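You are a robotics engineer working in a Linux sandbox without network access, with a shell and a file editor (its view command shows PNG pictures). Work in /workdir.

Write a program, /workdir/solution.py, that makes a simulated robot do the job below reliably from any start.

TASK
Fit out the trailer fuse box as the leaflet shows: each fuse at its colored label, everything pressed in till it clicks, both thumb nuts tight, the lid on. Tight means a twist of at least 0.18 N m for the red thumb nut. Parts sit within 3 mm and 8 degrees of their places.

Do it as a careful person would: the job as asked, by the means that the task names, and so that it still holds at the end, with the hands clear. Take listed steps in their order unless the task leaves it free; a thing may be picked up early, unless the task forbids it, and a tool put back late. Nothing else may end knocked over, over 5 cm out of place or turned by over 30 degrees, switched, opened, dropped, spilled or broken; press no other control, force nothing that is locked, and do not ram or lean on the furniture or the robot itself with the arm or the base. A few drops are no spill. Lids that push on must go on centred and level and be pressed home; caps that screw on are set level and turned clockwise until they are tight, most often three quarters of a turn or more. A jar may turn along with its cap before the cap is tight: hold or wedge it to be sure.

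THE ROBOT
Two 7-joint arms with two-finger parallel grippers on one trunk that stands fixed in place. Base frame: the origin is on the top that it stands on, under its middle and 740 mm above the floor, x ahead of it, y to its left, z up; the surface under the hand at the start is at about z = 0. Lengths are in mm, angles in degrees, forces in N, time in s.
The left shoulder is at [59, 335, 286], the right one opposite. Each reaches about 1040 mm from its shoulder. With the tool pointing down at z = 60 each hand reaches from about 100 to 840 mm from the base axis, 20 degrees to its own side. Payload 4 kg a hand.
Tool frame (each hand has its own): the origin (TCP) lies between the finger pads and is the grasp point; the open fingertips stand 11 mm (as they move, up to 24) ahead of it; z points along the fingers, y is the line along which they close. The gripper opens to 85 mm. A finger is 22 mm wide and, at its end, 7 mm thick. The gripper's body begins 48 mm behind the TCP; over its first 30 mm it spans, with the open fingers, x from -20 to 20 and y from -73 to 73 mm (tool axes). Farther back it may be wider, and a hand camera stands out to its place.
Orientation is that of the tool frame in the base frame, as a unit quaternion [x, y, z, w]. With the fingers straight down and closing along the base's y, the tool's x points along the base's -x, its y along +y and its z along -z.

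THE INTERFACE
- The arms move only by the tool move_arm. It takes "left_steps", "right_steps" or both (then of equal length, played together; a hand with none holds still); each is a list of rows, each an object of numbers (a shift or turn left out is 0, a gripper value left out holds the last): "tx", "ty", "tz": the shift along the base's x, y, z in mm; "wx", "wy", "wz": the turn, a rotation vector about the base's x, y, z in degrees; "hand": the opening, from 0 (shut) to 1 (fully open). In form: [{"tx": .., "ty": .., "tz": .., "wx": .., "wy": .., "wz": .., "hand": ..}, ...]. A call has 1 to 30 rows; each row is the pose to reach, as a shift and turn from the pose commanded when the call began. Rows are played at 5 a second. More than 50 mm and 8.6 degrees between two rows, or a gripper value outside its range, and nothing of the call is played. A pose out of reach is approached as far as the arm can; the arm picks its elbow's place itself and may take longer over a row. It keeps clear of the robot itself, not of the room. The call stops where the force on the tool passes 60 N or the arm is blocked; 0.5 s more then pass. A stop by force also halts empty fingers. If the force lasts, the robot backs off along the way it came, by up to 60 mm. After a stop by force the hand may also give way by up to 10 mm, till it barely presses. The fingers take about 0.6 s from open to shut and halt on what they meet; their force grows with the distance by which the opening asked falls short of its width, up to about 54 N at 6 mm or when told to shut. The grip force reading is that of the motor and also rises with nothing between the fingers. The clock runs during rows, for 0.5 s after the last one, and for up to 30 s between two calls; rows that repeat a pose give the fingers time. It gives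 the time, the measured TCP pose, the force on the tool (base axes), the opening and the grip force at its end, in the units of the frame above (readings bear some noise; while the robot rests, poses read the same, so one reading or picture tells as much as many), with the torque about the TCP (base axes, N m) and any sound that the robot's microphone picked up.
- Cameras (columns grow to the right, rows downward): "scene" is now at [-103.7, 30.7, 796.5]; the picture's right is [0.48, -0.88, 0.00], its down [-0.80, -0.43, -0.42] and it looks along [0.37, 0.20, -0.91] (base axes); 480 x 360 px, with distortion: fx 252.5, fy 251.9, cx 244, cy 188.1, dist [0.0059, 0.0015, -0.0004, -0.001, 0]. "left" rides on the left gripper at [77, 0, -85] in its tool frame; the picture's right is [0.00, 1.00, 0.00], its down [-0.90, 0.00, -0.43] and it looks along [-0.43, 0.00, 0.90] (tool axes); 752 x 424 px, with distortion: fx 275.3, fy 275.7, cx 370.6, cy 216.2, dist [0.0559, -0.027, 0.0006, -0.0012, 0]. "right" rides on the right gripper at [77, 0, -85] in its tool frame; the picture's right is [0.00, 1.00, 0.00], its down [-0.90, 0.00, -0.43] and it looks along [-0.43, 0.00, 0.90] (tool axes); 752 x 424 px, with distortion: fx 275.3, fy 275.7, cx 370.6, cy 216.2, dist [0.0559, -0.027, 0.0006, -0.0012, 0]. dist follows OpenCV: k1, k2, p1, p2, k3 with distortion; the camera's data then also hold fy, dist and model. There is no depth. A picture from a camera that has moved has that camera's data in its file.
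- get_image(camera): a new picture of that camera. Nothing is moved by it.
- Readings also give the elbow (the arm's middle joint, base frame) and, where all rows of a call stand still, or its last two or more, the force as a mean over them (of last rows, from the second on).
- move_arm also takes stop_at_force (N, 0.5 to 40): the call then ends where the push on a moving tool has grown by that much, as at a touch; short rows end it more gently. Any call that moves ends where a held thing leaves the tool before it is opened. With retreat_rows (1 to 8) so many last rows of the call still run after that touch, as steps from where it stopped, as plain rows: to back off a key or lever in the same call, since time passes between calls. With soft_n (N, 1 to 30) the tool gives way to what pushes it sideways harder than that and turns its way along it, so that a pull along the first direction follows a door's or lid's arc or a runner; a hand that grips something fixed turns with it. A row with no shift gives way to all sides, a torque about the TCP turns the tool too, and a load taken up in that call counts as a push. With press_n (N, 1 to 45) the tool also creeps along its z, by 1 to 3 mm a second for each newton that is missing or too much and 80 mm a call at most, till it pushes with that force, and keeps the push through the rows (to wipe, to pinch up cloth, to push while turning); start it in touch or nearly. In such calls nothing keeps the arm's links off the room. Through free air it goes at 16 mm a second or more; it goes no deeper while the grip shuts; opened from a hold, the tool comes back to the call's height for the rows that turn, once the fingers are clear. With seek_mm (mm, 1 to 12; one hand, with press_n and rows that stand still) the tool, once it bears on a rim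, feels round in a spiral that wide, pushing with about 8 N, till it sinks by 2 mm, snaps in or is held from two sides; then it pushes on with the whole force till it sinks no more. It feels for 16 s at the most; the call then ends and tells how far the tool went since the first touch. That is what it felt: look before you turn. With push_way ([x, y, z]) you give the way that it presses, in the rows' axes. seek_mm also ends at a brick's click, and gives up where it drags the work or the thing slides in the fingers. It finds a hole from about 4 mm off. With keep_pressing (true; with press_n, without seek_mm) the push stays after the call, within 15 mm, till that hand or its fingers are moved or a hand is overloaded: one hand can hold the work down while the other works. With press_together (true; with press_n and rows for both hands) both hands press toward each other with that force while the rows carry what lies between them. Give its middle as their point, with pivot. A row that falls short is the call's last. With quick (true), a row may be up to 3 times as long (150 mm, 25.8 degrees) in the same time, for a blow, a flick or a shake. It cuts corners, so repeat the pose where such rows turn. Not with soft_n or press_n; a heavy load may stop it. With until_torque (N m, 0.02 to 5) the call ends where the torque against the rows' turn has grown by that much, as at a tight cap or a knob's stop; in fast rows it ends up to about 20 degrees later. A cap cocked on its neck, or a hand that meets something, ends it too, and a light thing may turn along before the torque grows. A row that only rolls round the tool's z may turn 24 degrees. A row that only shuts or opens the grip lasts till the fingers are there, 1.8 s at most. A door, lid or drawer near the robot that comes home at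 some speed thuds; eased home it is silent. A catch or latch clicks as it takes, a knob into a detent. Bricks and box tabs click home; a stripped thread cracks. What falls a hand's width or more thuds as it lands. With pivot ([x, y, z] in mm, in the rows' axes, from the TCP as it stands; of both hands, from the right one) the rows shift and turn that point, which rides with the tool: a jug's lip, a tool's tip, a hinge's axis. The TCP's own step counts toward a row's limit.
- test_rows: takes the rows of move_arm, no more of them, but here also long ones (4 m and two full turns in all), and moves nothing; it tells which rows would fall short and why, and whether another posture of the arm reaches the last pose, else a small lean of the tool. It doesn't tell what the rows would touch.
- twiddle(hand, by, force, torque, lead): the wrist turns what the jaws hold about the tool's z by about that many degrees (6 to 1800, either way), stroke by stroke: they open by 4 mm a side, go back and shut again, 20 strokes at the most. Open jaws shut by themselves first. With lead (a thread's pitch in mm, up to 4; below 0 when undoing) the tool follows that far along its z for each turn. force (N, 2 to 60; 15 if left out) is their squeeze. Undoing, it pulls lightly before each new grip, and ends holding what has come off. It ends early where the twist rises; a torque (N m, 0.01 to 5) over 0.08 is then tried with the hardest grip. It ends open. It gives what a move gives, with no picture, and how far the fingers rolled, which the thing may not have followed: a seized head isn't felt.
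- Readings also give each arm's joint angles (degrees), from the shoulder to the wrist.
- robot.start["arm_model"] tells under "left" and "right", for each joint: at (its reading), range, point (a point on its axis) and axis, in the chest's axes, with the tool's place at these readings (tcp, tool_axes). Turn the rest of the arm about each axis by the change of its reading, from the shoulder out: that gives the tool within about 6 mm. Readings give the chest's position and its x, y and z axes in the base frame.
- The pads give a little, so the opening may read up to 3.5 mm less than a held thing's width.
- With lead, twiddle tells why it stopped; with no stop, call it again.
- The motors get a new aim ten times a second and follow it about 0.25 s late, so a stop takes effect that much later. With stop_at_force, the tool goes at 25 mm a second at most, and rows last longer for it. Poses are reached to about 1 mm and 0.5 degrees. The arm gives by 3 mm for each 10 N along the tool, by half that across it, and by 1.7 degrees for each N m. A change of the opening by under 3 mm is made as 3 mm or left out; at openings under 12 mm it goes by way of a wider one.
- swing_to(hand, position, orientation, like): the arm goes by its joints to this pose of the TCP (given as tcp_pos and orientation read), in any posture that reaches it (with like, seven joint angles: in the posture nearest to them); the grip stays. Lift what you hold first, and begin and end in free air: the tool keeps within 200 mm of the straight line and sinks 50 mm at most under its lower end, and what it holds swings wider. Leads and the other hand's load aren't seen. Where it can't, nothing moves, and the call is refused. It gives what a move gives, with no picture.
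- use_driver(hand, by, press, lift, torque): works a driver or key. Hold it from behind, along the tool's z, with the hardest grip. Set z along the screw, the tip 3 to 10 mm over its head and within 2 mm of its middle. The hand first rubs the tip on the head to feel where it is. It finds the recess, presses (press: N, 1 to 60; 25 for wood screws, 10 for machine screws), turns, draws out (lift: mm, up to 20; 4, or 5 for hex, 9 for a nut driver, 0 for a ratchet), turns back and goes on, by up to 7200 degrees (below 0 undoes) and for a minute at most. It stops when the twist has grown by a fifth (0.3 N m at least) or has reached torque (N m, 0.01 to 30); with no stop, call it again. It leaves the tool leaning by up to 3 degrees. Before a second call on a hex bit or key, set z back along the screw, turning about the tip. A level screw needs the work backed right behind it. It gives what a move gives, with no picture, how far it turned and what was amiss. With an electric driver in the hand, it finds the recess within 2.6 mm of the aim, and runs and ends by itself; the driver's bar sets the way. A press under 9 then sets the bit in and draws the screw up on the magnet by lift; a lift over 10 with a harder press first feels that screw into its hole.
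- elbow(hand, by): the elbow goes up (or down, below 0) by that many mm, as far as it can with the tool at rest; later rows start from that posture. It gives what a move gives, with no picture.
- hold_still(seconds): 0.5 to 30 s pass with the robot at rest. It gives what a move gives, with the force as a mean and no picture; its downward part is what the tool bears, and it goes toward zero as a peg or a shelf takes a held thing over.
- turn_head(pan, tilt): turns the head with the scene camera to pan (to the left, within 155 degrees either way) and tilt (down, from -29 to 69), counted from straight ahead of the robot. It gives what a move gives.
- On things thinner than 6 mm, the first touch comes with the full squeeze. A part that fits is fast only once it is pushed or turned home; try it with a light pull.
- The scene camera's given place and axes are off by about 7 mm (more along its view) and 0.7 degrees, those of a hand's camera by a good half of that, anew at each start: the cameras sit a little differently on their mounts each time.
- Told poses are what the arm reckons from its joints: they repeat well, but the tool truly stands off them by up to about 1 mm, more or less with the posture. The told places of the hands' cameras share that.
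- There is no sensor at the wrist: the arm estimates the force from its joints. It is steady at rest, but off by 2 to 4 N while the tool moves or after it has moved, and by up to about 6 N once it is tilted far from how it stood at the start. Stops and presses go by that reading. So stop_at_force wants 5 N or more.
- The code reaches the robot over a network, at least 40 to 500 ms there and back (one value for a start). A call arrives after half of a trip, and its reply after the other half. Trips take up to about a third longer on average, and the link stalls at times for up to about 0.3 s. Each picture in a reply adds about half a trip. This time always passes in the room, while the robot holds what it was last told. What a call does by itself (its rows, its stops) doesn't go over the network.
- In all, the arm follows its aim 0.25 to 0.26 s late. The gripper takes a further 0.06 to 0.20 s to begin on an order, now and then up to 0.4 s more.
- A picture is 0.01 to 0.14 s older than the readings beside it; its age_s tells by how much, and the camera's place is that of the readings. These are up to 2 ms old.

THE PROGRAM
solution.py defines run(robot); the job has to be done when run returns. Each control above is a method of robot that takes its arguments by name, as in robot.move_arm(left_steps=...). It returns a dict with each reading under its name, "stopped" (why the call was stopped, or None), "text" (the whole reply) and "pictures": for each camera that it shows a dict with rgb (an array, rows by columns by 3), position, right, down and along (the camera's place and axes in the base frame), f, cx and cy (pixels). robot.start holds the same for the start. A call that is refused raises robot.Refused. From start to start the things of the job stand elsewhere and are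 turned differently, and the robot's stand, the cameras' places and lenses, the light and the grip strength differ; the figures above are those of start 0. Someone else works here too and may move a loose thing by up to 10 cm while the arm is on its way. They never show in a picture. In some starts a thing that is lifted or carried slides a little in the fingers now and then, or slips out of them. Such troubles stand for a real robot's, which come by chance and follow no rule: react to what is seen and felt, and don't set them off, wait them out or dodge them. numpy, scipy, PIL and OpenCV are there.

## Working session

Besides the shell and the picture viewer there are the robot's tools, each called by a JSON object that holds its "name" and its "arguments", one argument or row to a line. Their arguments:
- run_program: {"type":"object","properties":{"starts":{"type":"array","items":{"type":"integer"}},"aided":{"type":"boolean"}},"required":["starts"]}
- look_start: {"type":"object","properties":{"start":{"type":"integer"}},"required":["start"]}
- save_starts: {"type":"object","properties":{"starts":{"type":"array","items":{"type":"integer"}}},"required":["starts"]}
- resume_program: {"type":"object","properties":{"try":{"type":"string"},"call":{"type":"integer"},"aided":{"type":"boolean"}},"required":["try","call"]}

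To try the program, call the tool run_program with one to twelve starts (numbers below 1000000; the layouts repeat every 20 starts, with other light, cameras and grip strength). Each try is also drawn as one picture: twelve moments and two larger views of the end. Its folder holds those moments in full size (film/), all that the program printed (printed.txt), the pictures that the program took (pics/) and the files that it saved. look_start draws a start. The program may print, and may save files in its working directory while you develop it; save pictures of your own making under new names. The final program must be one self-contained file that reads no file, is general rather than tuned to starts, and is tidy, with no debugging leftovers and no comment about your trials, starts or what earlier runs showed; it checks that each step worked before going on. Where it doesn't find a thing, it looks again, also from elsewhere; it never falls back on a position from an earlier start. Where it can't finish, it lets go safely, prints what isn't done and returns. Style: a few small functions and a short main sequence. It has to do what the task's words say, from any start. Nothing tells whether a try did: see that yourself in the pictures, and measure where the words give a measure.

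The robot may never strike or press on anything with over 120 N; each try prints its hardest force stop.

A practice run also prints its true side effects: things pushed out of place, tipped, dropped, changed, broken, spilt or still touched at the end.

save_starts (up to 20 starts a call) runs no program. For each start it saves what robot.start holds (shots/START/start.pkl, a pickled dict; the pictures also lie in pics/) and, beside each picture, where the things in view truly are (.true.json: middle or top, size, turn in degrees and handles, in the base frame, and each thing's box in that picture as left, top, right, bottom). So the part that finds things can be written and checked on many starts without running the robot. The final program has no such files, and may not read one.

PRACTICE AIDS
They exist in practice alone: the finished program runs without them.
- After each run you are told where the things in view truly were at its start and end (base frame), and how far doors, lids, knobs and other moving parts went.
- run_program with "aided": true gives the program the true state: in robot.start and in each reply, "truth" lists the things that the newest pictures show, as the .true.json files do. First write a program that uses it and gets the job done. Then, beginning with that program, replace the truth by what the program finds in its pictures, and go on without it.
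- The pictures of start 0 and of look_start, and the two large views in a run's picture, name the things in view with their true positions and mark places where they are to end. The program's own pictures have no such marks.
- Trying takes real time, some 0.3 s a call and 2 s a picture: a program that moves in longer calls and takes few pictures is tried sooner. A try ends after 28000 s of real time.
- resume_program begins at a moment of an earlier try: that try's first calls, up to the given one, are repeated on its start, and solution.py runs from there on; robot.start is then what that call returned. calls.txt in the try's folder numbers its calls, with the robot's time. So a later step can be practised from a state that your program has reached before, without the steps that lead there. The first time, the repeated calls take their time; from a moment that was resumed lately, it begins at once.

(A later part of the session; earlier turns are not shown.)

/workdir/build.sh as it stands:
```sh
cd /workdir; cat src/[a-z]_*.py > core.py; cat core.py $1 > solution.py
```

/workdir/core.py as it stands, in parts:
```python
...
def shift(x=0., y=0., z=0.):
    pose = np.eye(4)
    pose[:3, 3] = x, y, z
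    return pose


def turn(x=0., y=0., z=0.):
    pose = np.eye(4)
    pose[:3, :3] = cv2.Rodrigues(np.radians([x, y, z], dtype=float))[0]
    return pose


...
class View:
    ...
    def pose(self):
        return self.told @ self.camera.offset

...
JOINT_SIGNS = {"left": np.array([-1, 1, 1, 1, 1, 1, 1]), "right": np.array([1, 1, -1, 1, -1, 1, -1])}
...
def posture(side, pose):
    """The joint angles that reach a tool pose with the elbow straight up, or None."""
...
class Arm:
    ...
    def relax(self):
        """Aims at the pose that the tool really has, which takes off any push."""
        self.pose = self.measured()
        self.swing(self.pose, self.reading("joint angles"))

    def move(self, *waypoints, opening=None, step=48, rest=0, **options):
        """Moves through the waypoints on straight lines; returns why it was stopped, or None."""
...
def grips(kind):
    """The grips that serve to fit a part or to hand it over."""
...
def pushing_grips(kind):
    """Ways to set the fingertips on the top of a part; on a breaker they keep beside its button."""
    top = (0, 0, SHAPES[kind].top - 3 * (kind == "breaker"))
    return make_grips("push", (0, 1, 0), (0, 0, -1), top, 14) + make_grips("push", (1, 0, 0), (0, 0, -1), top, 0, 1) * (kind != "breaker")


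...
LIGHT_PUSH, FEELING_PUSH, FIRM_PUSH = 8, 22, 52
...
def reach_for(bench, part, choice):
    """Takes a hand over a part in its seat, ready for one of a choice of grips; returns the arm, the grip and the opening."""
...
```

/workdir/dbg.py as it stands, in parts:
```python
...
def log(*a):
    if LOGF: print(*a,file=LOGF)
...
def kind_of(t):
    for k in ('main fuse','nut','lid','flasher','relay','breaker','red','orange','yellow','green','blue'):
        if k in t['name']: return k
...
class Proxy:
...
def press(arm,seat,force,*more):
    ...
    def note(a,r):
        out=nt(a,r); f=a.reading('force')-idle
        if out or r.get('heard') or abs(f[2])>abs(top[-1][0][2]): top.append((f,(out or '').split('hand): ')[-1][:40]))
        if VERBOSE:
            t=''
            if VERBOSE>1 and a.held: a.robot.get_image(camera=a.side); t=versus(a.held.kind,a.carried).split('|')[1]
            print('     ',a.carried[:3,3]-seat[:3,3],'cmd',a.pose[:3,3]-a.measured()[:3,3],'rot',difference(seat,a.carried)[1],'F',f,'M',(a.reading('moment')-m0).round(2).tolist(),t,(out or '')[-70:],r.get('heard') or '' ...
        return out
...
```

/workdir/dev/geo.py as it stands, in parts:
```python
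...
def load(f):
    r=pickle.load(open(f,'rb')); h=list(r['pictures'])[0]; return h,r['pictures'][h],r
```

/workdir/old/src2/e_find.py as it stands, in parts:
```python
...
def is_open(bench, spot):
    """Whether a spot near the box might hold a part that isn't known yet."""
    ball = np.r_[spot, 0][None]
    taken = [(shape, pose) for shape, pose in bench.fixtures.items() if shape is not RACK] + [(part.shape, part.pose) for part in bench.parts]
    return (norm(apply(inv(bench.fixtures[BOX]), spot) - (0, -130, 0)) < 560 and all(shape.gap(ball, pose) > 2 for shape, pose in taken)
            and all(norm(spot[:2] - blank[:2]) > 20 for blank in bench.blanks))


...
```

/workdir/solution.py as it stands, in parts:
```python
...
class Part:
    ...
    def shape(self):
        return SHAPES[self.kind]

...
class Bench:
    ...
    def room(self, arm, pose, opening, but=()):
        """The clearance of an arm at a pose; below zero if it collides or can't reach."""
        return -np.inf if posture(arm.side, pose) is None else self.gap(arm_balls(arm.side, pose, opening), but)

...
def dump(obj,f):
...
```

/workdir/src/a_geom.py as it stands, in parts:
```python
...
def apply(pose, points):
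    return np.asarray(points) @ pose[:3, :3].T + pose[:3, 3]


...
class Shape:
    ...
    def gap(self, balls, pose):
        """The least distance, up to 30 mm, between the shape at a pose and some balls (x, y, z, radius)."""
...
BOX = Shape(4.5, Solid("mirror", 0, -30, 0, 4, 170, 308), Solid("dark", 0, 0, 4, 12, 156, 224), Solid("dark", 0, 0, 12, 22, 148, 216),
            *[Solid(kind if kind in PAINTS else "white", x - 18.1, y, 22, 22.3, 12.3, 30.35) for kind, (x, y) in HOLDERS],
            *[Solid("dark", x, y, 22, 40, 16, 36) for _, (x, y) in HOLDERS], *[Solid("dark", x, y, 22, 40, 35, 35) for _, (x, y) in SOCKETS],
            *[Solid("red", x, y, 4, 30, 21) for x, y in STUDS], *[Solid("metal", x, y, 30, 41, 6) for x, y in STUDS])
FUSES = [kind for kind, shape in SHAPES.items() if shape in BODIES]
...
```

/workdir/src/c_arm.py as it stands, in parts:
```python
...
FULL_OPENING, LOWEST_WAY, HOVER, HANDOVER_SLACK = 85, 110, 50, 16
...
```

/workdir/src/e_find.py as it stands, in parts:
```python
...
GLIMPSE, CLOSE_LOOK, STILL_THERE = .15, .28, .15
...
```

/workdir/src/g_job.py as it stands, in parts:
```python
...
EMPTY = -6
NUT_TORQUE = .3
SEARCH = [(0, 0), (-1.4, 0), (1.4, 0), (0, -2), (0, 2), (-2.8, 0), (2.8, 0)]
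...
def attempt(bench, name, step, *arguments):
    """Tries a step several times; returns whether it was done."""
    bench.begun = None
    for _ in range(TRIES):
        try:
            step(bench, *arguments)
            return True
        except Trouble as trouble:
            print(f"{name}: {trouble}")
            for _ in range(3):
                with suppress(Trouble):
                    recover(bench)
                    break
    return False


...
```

View /workdir/runs/041_start37/film.png

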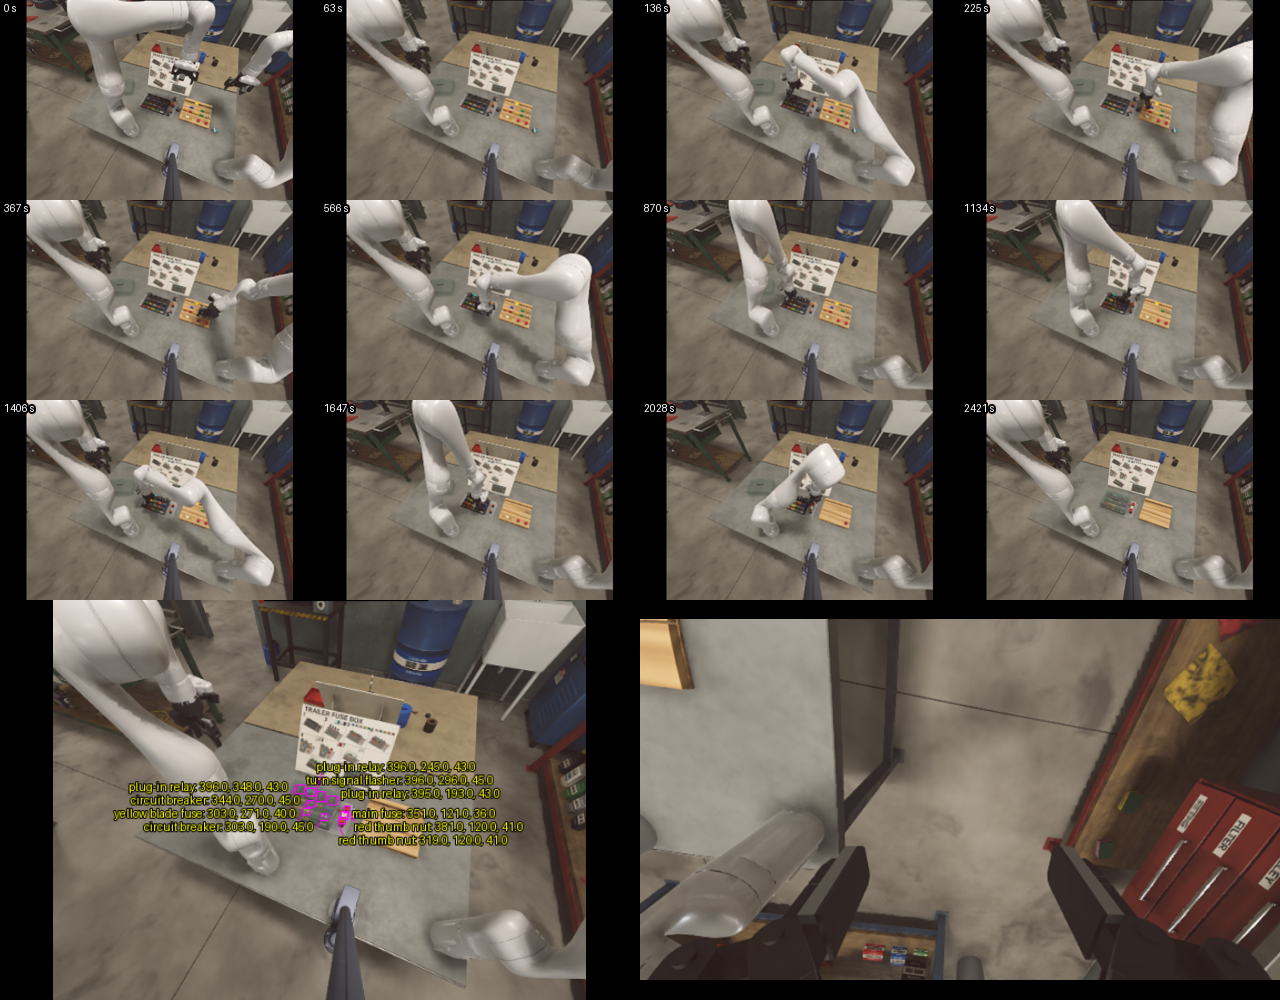

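```bash
cd /workdir; cat > tmp/cfg_margin.py <<'E'
TRIES=5; MAXFAIL=2; ONLY=[14,15,17]
def tr(arm,kind): return [(t['centre'],t.get('yaw'),t.get('tilt')) for t in arm.robot.get_image(camera=arm.side).get('truth',[]) if kind_of(t)==kind and (kind=='lid' or t['centre'][2]>38)]
_tighten=tighten
def tighten(arm,seat):
    ok=_tighten(arm,seat); log('M tight',ok,tr(arm,'nut'))
    stance=seat@grips('nut')[0].pose; stance=stance@turn(z=-(posture(arm.side,stance)*JOINT_SIGNS[arm.side])[6])
    for tq in (.18,.3,.45,.6,.9,1.4):
        arm.move(opening=48,rest=2); arm.move(stance,stance@turn(z=-85),rest=1)
        r=arm.robot.twiddle(hand=arm.side,by=120,torque=tq,lead=.25); arm.note(r); arm.relax()
        log('M',tq,[l[:40] for l in r['text'].split('\n') if l.startswith(('fingers','strokes'))],(r['stopped'] or '')[:30],r.get('heard'),tr(arm,'nut'))
    return ok
_leave=leave
def leave(bench,arm,part):
    _leave(bench,arm,part)
    if part.kind=='lid':
        log('M lid',tr(arm,'lid'))
        a,a.grip,_=reach_for(bench,part,pushing_grips('lid'))
        a.move(shift(z=15)@part.pose@a.grip.pose,stop_at_force=12,rest=1); a.clicked=False
        press(a,part.pose,FIRM_PUSH); a.move(shift(z=40)@a.pose,rest=1)
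        log('M lid pushed',a.clicked,tr(a,'lid'))
E
sh build.sh "dbg.py tmp/cfg_margin.py"
```

```text
(no output)
```

{"name": "run_program", "arguments": {
  "starts": [22,29],
  "aided": true
}}

```text
start 22: the program ran to its end; ended at 696 s after 278 calls; force stops 1, the hardest at 62 N; side effects: none; picture: runs/042_start22/film.png
truly, at the start (base frame, mm): main fuse middle [307.0, -10.0, 29.0], turned 0.0 degrees; green blade fuse middle [360.0, -116.0, 27.0], turned -90.0 degrees; yellow blade fuse middle [405.0, -70.0, 27.0], turned -90.0 degrees; circuit breaker middle [405.0, -162.0, 32.0], turned -90.0 degrees; orange blade fuse middle [360.0, 22.0, 27.0], turned -90.0 degrees; blue blade fuse middle [614.0, -24.0, 5.0], turned 122.0 degrees; red blade fuse middle [360.0, -24.0, 27.0], turned -90.0 degrees; orange blade fuse middle [485.0, 188.0, 5.0], turned -98.0 degrees; yellow blade fuse middle [360.0, -70.0, 27.0], turned -90.0 degrees; green blade fuse middle [405.0, -116.0, 27.0], turned -90.0 degrees; circuit breaker middle [360.0, -162.0, 32.0], turned -90.0 degrees; plug-in relay middle [543.0, 2.0, 14.0], turned 127.0 degrees; turn signal flasher middle [251.0, -86.0, 14.0], turned -69.0 degrees; plug-in relay middle [356.0, 97.0, 18.0], turned 88.0 degrees; plug-in relay middle [340.0, -222.0, 14.0], turned -52.0 degrees; red thumb nut middle [307.0, -100.0, 32.0], turned -90.0 degrees
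truly, at the end (base frame, mm): main fuse middle [351.0, 121.0, 38.0], turned -90.0 degrees; green blade fuse middle [360.0, -116.0, 27.0], turned -90.0 degrees; yellow blade fuse middle [405.0, -70.0, 27.0], turned -90.0 degrees; circuit breaker middle [405.0, -162.0, 32.0], turned -90.0 degrees; orange blade fuse middle [360.0, 22.0, 27.0], turned -90.0 degrees; blue blade fuse middle [614.0, -24.0, 5.0], turned 122.0 degrees; red blade fuse middle [360.0, -24.0, 27.0], turned -90.0 degrees; orange blade fuse middle [485.0, 188.0, 5.0], turned -98.0 degrees; yellow blade fuse middle [360.0, -70.0, 27.0], turned -90.0 degrees; green blade fuse middle [405.0, -116.0, 27.0], turned -90.0 degrees; circuit breaker middle [360.0, -162.0, 32.0], turned -90.0 degrees; plug-in relay middle [543.0, 2.0, 14.0], turned 127.0 degrees; turn signal flasher middle [251.0, -86.0, 14.0], turned -69.0 degrees; plug-in relay middle [354.0, 95.0, 18.0], turned 85.0 degrees; plug-in relay middle [340.0, -222.0, 14.0], turned -52.0 degrees; red thumb nut middle [381.0, 120.0, 42.0], turned 25.0 degrees

start 29: the program ran to its end; ended at 797 s after 292 calls; force stops 0; side effects: none; picture: runs/042_start29/film.png
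truly, at the start (base frame, mm): main fuse middle [307.0, -410.0, 29.0], turned 0.0 degrees; green blade fuse middle [360.0, -516.0, 27.0], turned -90.0 degrees; yellow blade fuse middle [405.0, -470.0, 27.0], turned -90.0 degrees; circuit breaker middle [405.0, -562.0, 32.0], turned -90.0 degrees; orange blade fuse middle [360.0, -378.0, 27.0], turned -90.0 degrees; blue blade fuse middle [538.0, -392.0, 5.0], turned 174.0 degrees; red blade fuse middle [360.0, -424.0, 27.0], turned -90.0 degrees; orange blade fuse middle [410.0, -328.0, 6.0], turned -144.0 degrees; yellow blade fuse middle [360.0, -470.0, 27.0], turned -90.0 degrees; green blade fuse middle [459.0, -492.0, 19.0], turned 90.0 degrees; circuit breaker middle [360.0, -562.0, 32.0], turned -90.0 degrees; plug-in relay middle [246.0, -598.0, 14.0], turned 146.0 degrees; turn signal flasher middle [212.0, -432.0, 14.0], turned 7.0 degrees; plug-in relay middle [230.0, -156.0, 14.0], turned -109.0 degrees; plug-in relay middle [318.0, -658.0, 14.0], turned -139.0 degrees; red thumb nut middle [307.0, -500.0, 32.0], turned -90.0 degrees
truly, at the end (base frame, mm): main fuse middle [350.0, -280.0, 37.0], turned -91.0 degrees; green blade fuse middle [360.0, -516.0, 27.0], turned -90.0 degrees; yellow blade fuse middle [405.0, -470.0, 27.0], turned -90.0 degrees; circuit breaker middle [405.0, -562.0, 32.0], turned -90.0 degrees; orange blade fuse middle [360.0, -378.0, 27.0], turned -90.0 degrees; blue blade fuse middle [538.0, -392.0, 5.0], turned 174.0 degrees; red blade fuse middle [360.0, -424.0, 27.0], turned -90.0 degrees; orange blade fuse middle [410.0, -328.0, 6.0], turned -144.0 degrees; yellow blade fuse middle [360.0, -470.0, 27.0], turned -90.0 degrees; green blade fuse middle [459.0,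 -492.0, 19.0], turned 90.0 degrees; circuit breaker middle [360.0, -562.0, 32.0], turned -90.0 degrees; plug-in relay middle [246.0, -598.0, 14.0], turned 146.0 degrees; turn signal flasher middle [212.0, -432.0, 14.0], turned 7.0 degrees; plug-in relay middle [230.0, -156.0, 14.0], turned -109.0 degrees; plug-in relay middle [318.0, -658.0, 14.0], turned -139.0 degrees; red thumb nut middle [381.0, -280.0, 41.0], turned -86.0 degrees
```

```bash
cd /workdir; grep -h "^M" runs/042*/log.txt | cut -c1-200
```

```text
M tight True [([381.0, 120.0, 42.0], 89.0, 0)]
M 0.18 ['fingers rolled: 0.0', 'strokes: 2'] the twist at the wrist rose to None [([381.0, 120.0, 42.0], 87.0, 0)]
M 0.3 ['fingers rolled: 1.0', 'strokes: 2'] the twist at the wrist rose to None [([381.0, 120.0, 42.0], 81.0, 0)]
M 0.45 ['fingers rolled: 1.0', 'strokes: 2'] the twist at the wrist rose to None [([381.0, 120.0, 42.0], 72.0, 0)]
M 0.6 ['fingers rolled: 1.0', 'strokes: 2'] the twist at the wrist rose to None [([381.0, 120.0, 42.0], 65.0, 0)]
M 0.9 ['fingers rolled: 10.0', 'strokes: 2'] the twist at the wrist rose to None [([381.0, 120.0, 42.0], 50.0, 0)]
M 1.4 ['fingers rolled: 120.0', 'strokes: 2']  None [([381.0, 120.0, 42.0], 25.0, 1)]
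M lid []
M lid pushed False []
M tight True [([381.0, -280.0, 42.0], -51.0, 0)]
M 0.18 ['fingers rolled: 1.0', 'strokes: 2'] the twist at the wrist rose to None [([381.0, -280.0, 42.0], -60.0, 0)]
M 0.3 ['fingers rolled: 1.0', 'strokes: 2'] the twist at the wrist rose to None [([381.0, -280.0, 42.0], -65.0, 0)]
M 0.45 ['fingers rolled: 1.0', 'strokes: 2'] the twist at the wrist rose to None [([381.0, -280.0, 42.0], -68.0, 0)]
M 0.6 ['fingers rolled: 1.0', 'strokes: 2'] the twist at the wrist rose to None [([381.0, -280.0, 42.0], -71.0, 0)]
M 0.9 ['fingers rolled: 9.0', 'strokes: 2'] the twist at the wrist rose to None [([381.0, -280.0, 42.0], -78.0, 0)]
M 1.4 ['fingers rolled: 120.0', 'strokes: 2']  None [([381.0, -280.0, 41.0], -86.0, 0)]
M lid [([350.0, -130.0, 53.0], 90.0, 0)]
M lid pushed False []
```

```bash
cd /workdir; for r in runs/042*; do awk '/^STEP 17/{p=1} p' $r/log.txt | grep "< press\|peek" | cut -c1-170; grep "passed its" $r/log.txt | cut -c1-200; done; python3 - <<'E'
import json,glob
for f in sorted(glob.glob('/workdir/shots/*/pics/*.true.json'))[:12]:
    d=json.load(open(f)); d=d if isinstance(d,list) else d.get('things',d)
    for t in d:
        if isinstance(t,dict) and 'lid' in t.get('name',''): print({k:v for k,v in t.items() if k!='box'}); raise SystemExit
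E
```

```text
 < peek left fit grip [ 0.   0.2 84.8] est [349.6 270.7  65.3] no truth seat y180
 < press #244 n18 True [ 0.  -0.7  2. ] F [-2.3 -2.2 29. ] 
 < press #274 n24 False [0.1 2.3 4.2] F [-3.   0.9 48.7] STOP the force on the tool passed its limit a 
 < press #274 n24 False [0.1 2.3 4.2] F [-3.   0.9 48.7] STOP the force on the tool passed its limit a 
 < peek left fit grip [-0.   0.1 84.6] est [ 350 -130   65] y0 t0 | err [-0.5 -0.7 -0.9] true y90.0 t0 seat y-0
 < press #249 n20 True [-0.1 -0.6  2.1] F [ 0.  -2.3 24.7] 
 < press #288 n33 False [-0.6 -0.3  4.3] F [-1.1 -0.3 55.4] 
```

```bash
cd /workdir; python3 - <<'E'
p='src/g_job.py'; s=open(p).read()
s=s.replace('NUT_TORQUE = .3','NUT_TORQUE = .5').replace("except Trouble as trouble:","except (Trouble, bench.robot.Refused) as trouble:")
open(p,'w').write(s)
E
sh build.sh ""; python3 - <<'E'
import ast,re,collections
src=open('/workdir/solution.py').read(); t=ast.parse(src)
defs=set()
for n in ast.walk(t):
    if isinstance(n,(ast.FunctionDef,ast.ClassDef)): defs.add(n.name)
    if isinstance(n,(ast.Import,ast.ImportFrom)): defs|={a.asname or a.name for a in n.names}
    if isinstance(n,ast.Attribute) and isinstance(n.ctx,ast.Store): defs.add(n.attr)
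for n in t.body:
    if isinstance(n,ast.Assign): defs|={x.id for tg in n.targets for x in ast.walk(tg) if isinstance(x,ast.Name)}
use=collections.Counter([n.id for n in ast.walk(t) if isinstance(n,ast.Name) and isinstance(n.ctx,ast.Load)]+[n.attr for n in ast.walk(t) if isinstance(n,ast.Attribute) and isinstance(n.ctx,ast.Load)])
print('unused',[d for d in defs if not use[d]])
for f in ast.walk(t):
    if isinstance(f,ast.FunctionDef):
        st={n.id for n in ast.walk(f) if isinstance(n,ast.Name) and isinstance(n.ctx,ast.Store)}|{a.arg for a in f.args.args}
        ld={n.id for n in ast.walk(f) if isinstance(n,ast.Name) and isinstance(n.ctx,ast.Load)}
        if st-ld-{'_','self'}: print(f.name,st-ld)
        if f.end_lineno-f.lineno>20: print('long',f.name,f.end_lineno-f.lineno)
print(len(src.splitlines()),'lines; longest',max(map(len,src.splitlines())),'; over 150:',sum(len(l)>150 for l in src.splitlines()))
print([l for l in src.splitlines() if re.search(r'open\(|truth|debug|TODO|print\(',l)])
E
```

```text
unused ['__init__', '__post_init__', 'run']
long __init__ 24
1466 lines; longest 183 ; over 150: 16
['def is_open(bench, spot):', '            if is_open(bench, spot) and best_views(views, spot) and all(norm((spot - blank)[:2]) > 20 for blank in blanks)]', '            if missing and score > least and is_open(bench, part.middle):', '            print(f"{name}: {trouble}")', '    print("Not done: " + "; ".join(step[0] for step in todo) if todo else "The fuse box is fitted out.")']
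```

```bash
cd /workdir; awk 'length>150{print FILENAME":"FNR": "$0}' src/*.py
```

```text
src/a_geom.py:142: PAINTS = {"table": (130, 130, 130), "dark": (56, 53, 55), "white": (215, 213, 208), "metal": (150, 150, 152), "mirror": (150, 150, 152), "wood": (185, 147, 111),
src/a_geom.py:159: RESTS["relay"] = RESTS["flasher"] = [turn(y=tilt) @ turn(z=roll) for tilt, roll in ((0, 0), (180, 0), (90, 0), (90, 90), (90, 270), (90, 167), (90, 193), (98, 180))]
src/a_geom.py:171: RACK_PLACES = [(FUSES, x, y) for x, y in product((-25, 20), range(-92, 93, 46))] + [(["main fuse"], -78, 60), (["nut"], -78, -30), (["nut"], -78, -90)]
src/b_see.py:157:         across, along = ((sample(layer, pixels - way * (blur + .3)) - sample(layer, pixels + way * (blur + .3)))[..., :3] for way in (normals, normals[:, ::-1] * np.float32([1, -1])))
src/c_arm.py:37:     load = np.array([(heading - 70) / 45, (bend - 130) / 15, (55 - bend) / 35, (swivel - 50) / 60, (pitch - 90) / 20, (25 - pitch) / 22, (roll - 110) / 52])
src/c_arm.py:48:         balls += [(*p, 0 if spacing == 4 else 2) for p in product(*axes) if p[2] == high[2] or p[0] in (low[0], high[0]) and p[1] in (low[1], high[1])]
src/c_arm.py:55:     return Shape(500, Solid("dark", 0, 0, -340, -75, 84), *[Solid("dark", (a + d) / 2, (b + e) / 2, c, f, d - a, e - b) for (a, b, c), (d, e, f) in boxes])
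src/c_arm.py:105:             stopped = self.note(self.robot.swing_to(hand=self.side, position=pose[:3, 3].tolist(), like=list(posture(self.side, pose) if like is None else like),
src/c_arm.py:131:             rows = [dict(zip(("tx", "ty", "tz", "wx", "wy", "wz"), np.r_[difference(self.pose, p)].tolist()), **grip) for p in poses[first:first + 30]]
src/e_find.py:97:     return norm(apply(inv(bench.fixtures[BOX]), spot) - (0, -130, 0)) < 560 and all(shape.gap(np.r_[spot, 0][None], pose) > 2 for shape, pose in taken)
src/f_handle.py:34:     for axis, sign, depth in product(*([(1,), (1, -1), (3.5, 2)] if kind in FUSES else [(0, 1), (1, -1), (7, 2)] if kind in ("relay", "flasher") else [()])):
src/f_handle.py:53:             found += make_grips("shift", closing, approach, tips + closing * (span.min() + span.max()) / 2, np.ptp(span), abs(aside) / 4 - depth / 2 + (axis == 2))
src/f_handle.py:72:         if cost < np.inf and bench.room(arm, pose, grip.width, [part]) > least and bench.room(arm, pose @ shift(z=-HOVER), grip.width + 16, [part]) > 4:
src/f_handle.py:113:         if part.tried.count(grip) < 2 and (seat_options(bench, arm, grip, seats) if grip.use == "fit" else any(meeting_options(bench, arm, part.kind, grip, seats))):
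src/f_handle.py:135:     if score < STILL_THERE / (2 if part.kind == "lid" else 1) or norm(apply(pose, shape.middle) - apply(part.pose, shape.middle)) > 4 + shape.top / 30:
src/f_handle.py:226:     return [(cost, turn(z=yaw) @ rest @ shift(*-shape.middle)) for cost, rest in [(0, rest) for rest in rests] + [(9, turn())] for yaw in range(0, 360, 30)]
```

```bash
cd /workdir; cp solution.py tmp/before.py; python3 - <<'E'
def sub(p,*pairs):
    s=open(p).read()
    for a,b in pairs:
        assert s.count(a)==1,(p,a); s=s.replace(a,b)
    open(p,'w').write(s)
sub('src/a_geom.py',
 ('"mirror": (150, 150, 152), "wood": (185, 147, 111),\n          "red": (190, 80, 80), "orange": (215, 125, 60), "yellow": (179, 156, 55), "green": (71, 125, 75), "blue": (68, 96, 185),\n          "teal"',
  '"mirror": (150, 150, 152),\n          "wood": (185, 147, 111), "red": (190, 80, 80), "orange": (215, 125, 60), "yellow": (179, 156, 55), "green": (71, 125, 75),\n          "blue": (68, 96, 185), "teal"'),
 ('turn(z=roll) for tilt, roll in ((0, 0), (180','turn(z=roll)\n                                     for tilt, roll in ((0, 0), (180'),
 ('RACK_PLACES = [(FUSES, x, y) for x, y in product((-25, 20), range(-92, 93, 46))] + [(["main fuse"], -78, 60), (["nut"], -78, -30), (["nut"], -78, -90)]',
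  'RACK_PLACES = ([(FUSES, x, y) for x, y in product((-25, 20), range(-92, 93, 46))]\n               + [(["main fuse"], -78, 60), (["nut"], -78, -30), (["nut"], -78, -90)])'))
sub('src/b_see.py',('[..., :3] for way in (normals,','[..., :3]\n                         for way in (normals,'))
sub('src/c_arm.py',
 ('(swivel - 50) / 60, (pitch','(swivel - 50) / 60,\n                     (pitch'),
 ('for p in product(*axes) if p[2]','for p in product(*axes)\n                  if p[2]'),
 ('-75, 84), *[Solid','-75, 84),\n                 *[Solid'),
 ('position=pose[:3, 3].tolist(), like=','position=pose[:3, 3].tolist(),\n                                                    like='),
 ('**grip) for p in poses','**grip)\n                    for p in poses'))
sub('src/e_find.py',
 ('return norm(apply(inv(bench.fixtures[BOX]), spot) - (0, -130, 0)) < 560 and all(shape.gap(np.r_[spot, 0][None], pose) > 2 for shape, pose in taken)',
  'return (norm(apply(inv(bench.fixtures[BOX]), spot) - (0, -130, 0)) < 560\n            and all(shape.gap(np.r_[spot, 0][None], pose) > 2 for shape, pose in taken))'))
sub('src/f_handle.py',
 ('if kind in FUSES else [(0, 1), (1, -1), (7, 2)]','if kind in FUSES else\n                                       [(0, 1), (1, -1), (7, 2)]'),
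 ('/ 2, np.ptp(span), abs(aside)','/ 2, np.ptp(span),\n                                abs(aside)'),
 ('if cost < np.inf and bench.room(arm, pose, grip.width, [part]) > least and bench.room(arm, pose @ shift(z=-HOVER), grip.width + 16, [part]) > 4:',
  'if (cost < np.inf and bench.room(arm, pose, grip.width, [part]) > least\n                and bench.room(arm, pose @ shift(z=-HOVER), grip.width + 16, [part]) > 4):'),
 ('if grip.use == "fit" else any(meeting','if grip.use == "fit" else\n                                           any(meeting'),
 ('if score < STILL_THERE / (2 if part.kind == "lid" else 1) or norm(apply(pose, shape.middle) - apply(part.pose, shape.middle)) > 4 + shape.top / 30:',
  'if (score < STILL_THERE / (2 if part.kind == "lid" else 1)\n            or norm(apply(pose, shape.middle) - apply(part.pose, shape.middle)) > 4 + shape.top / 30):'),
 ('shift(*-shape.middle)) for cost, rest in','shift(*-shape.middle))\n            for cost, rest in'))
E
sh build.sh ""; python3 -c "
import ast
print(ast.dump(ast.parse(open('tmp/before.py').read()))==ast.dump(ast.parse(open('solution.py').read())))"; awk 'length>150' solution.py | wc -l; mkdir -p old/src7; cp src/* old/src7/; md5sum solution.py
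```

```text
True
0
1467283b1c96947a5726ea9f111561ae  solution.py
```

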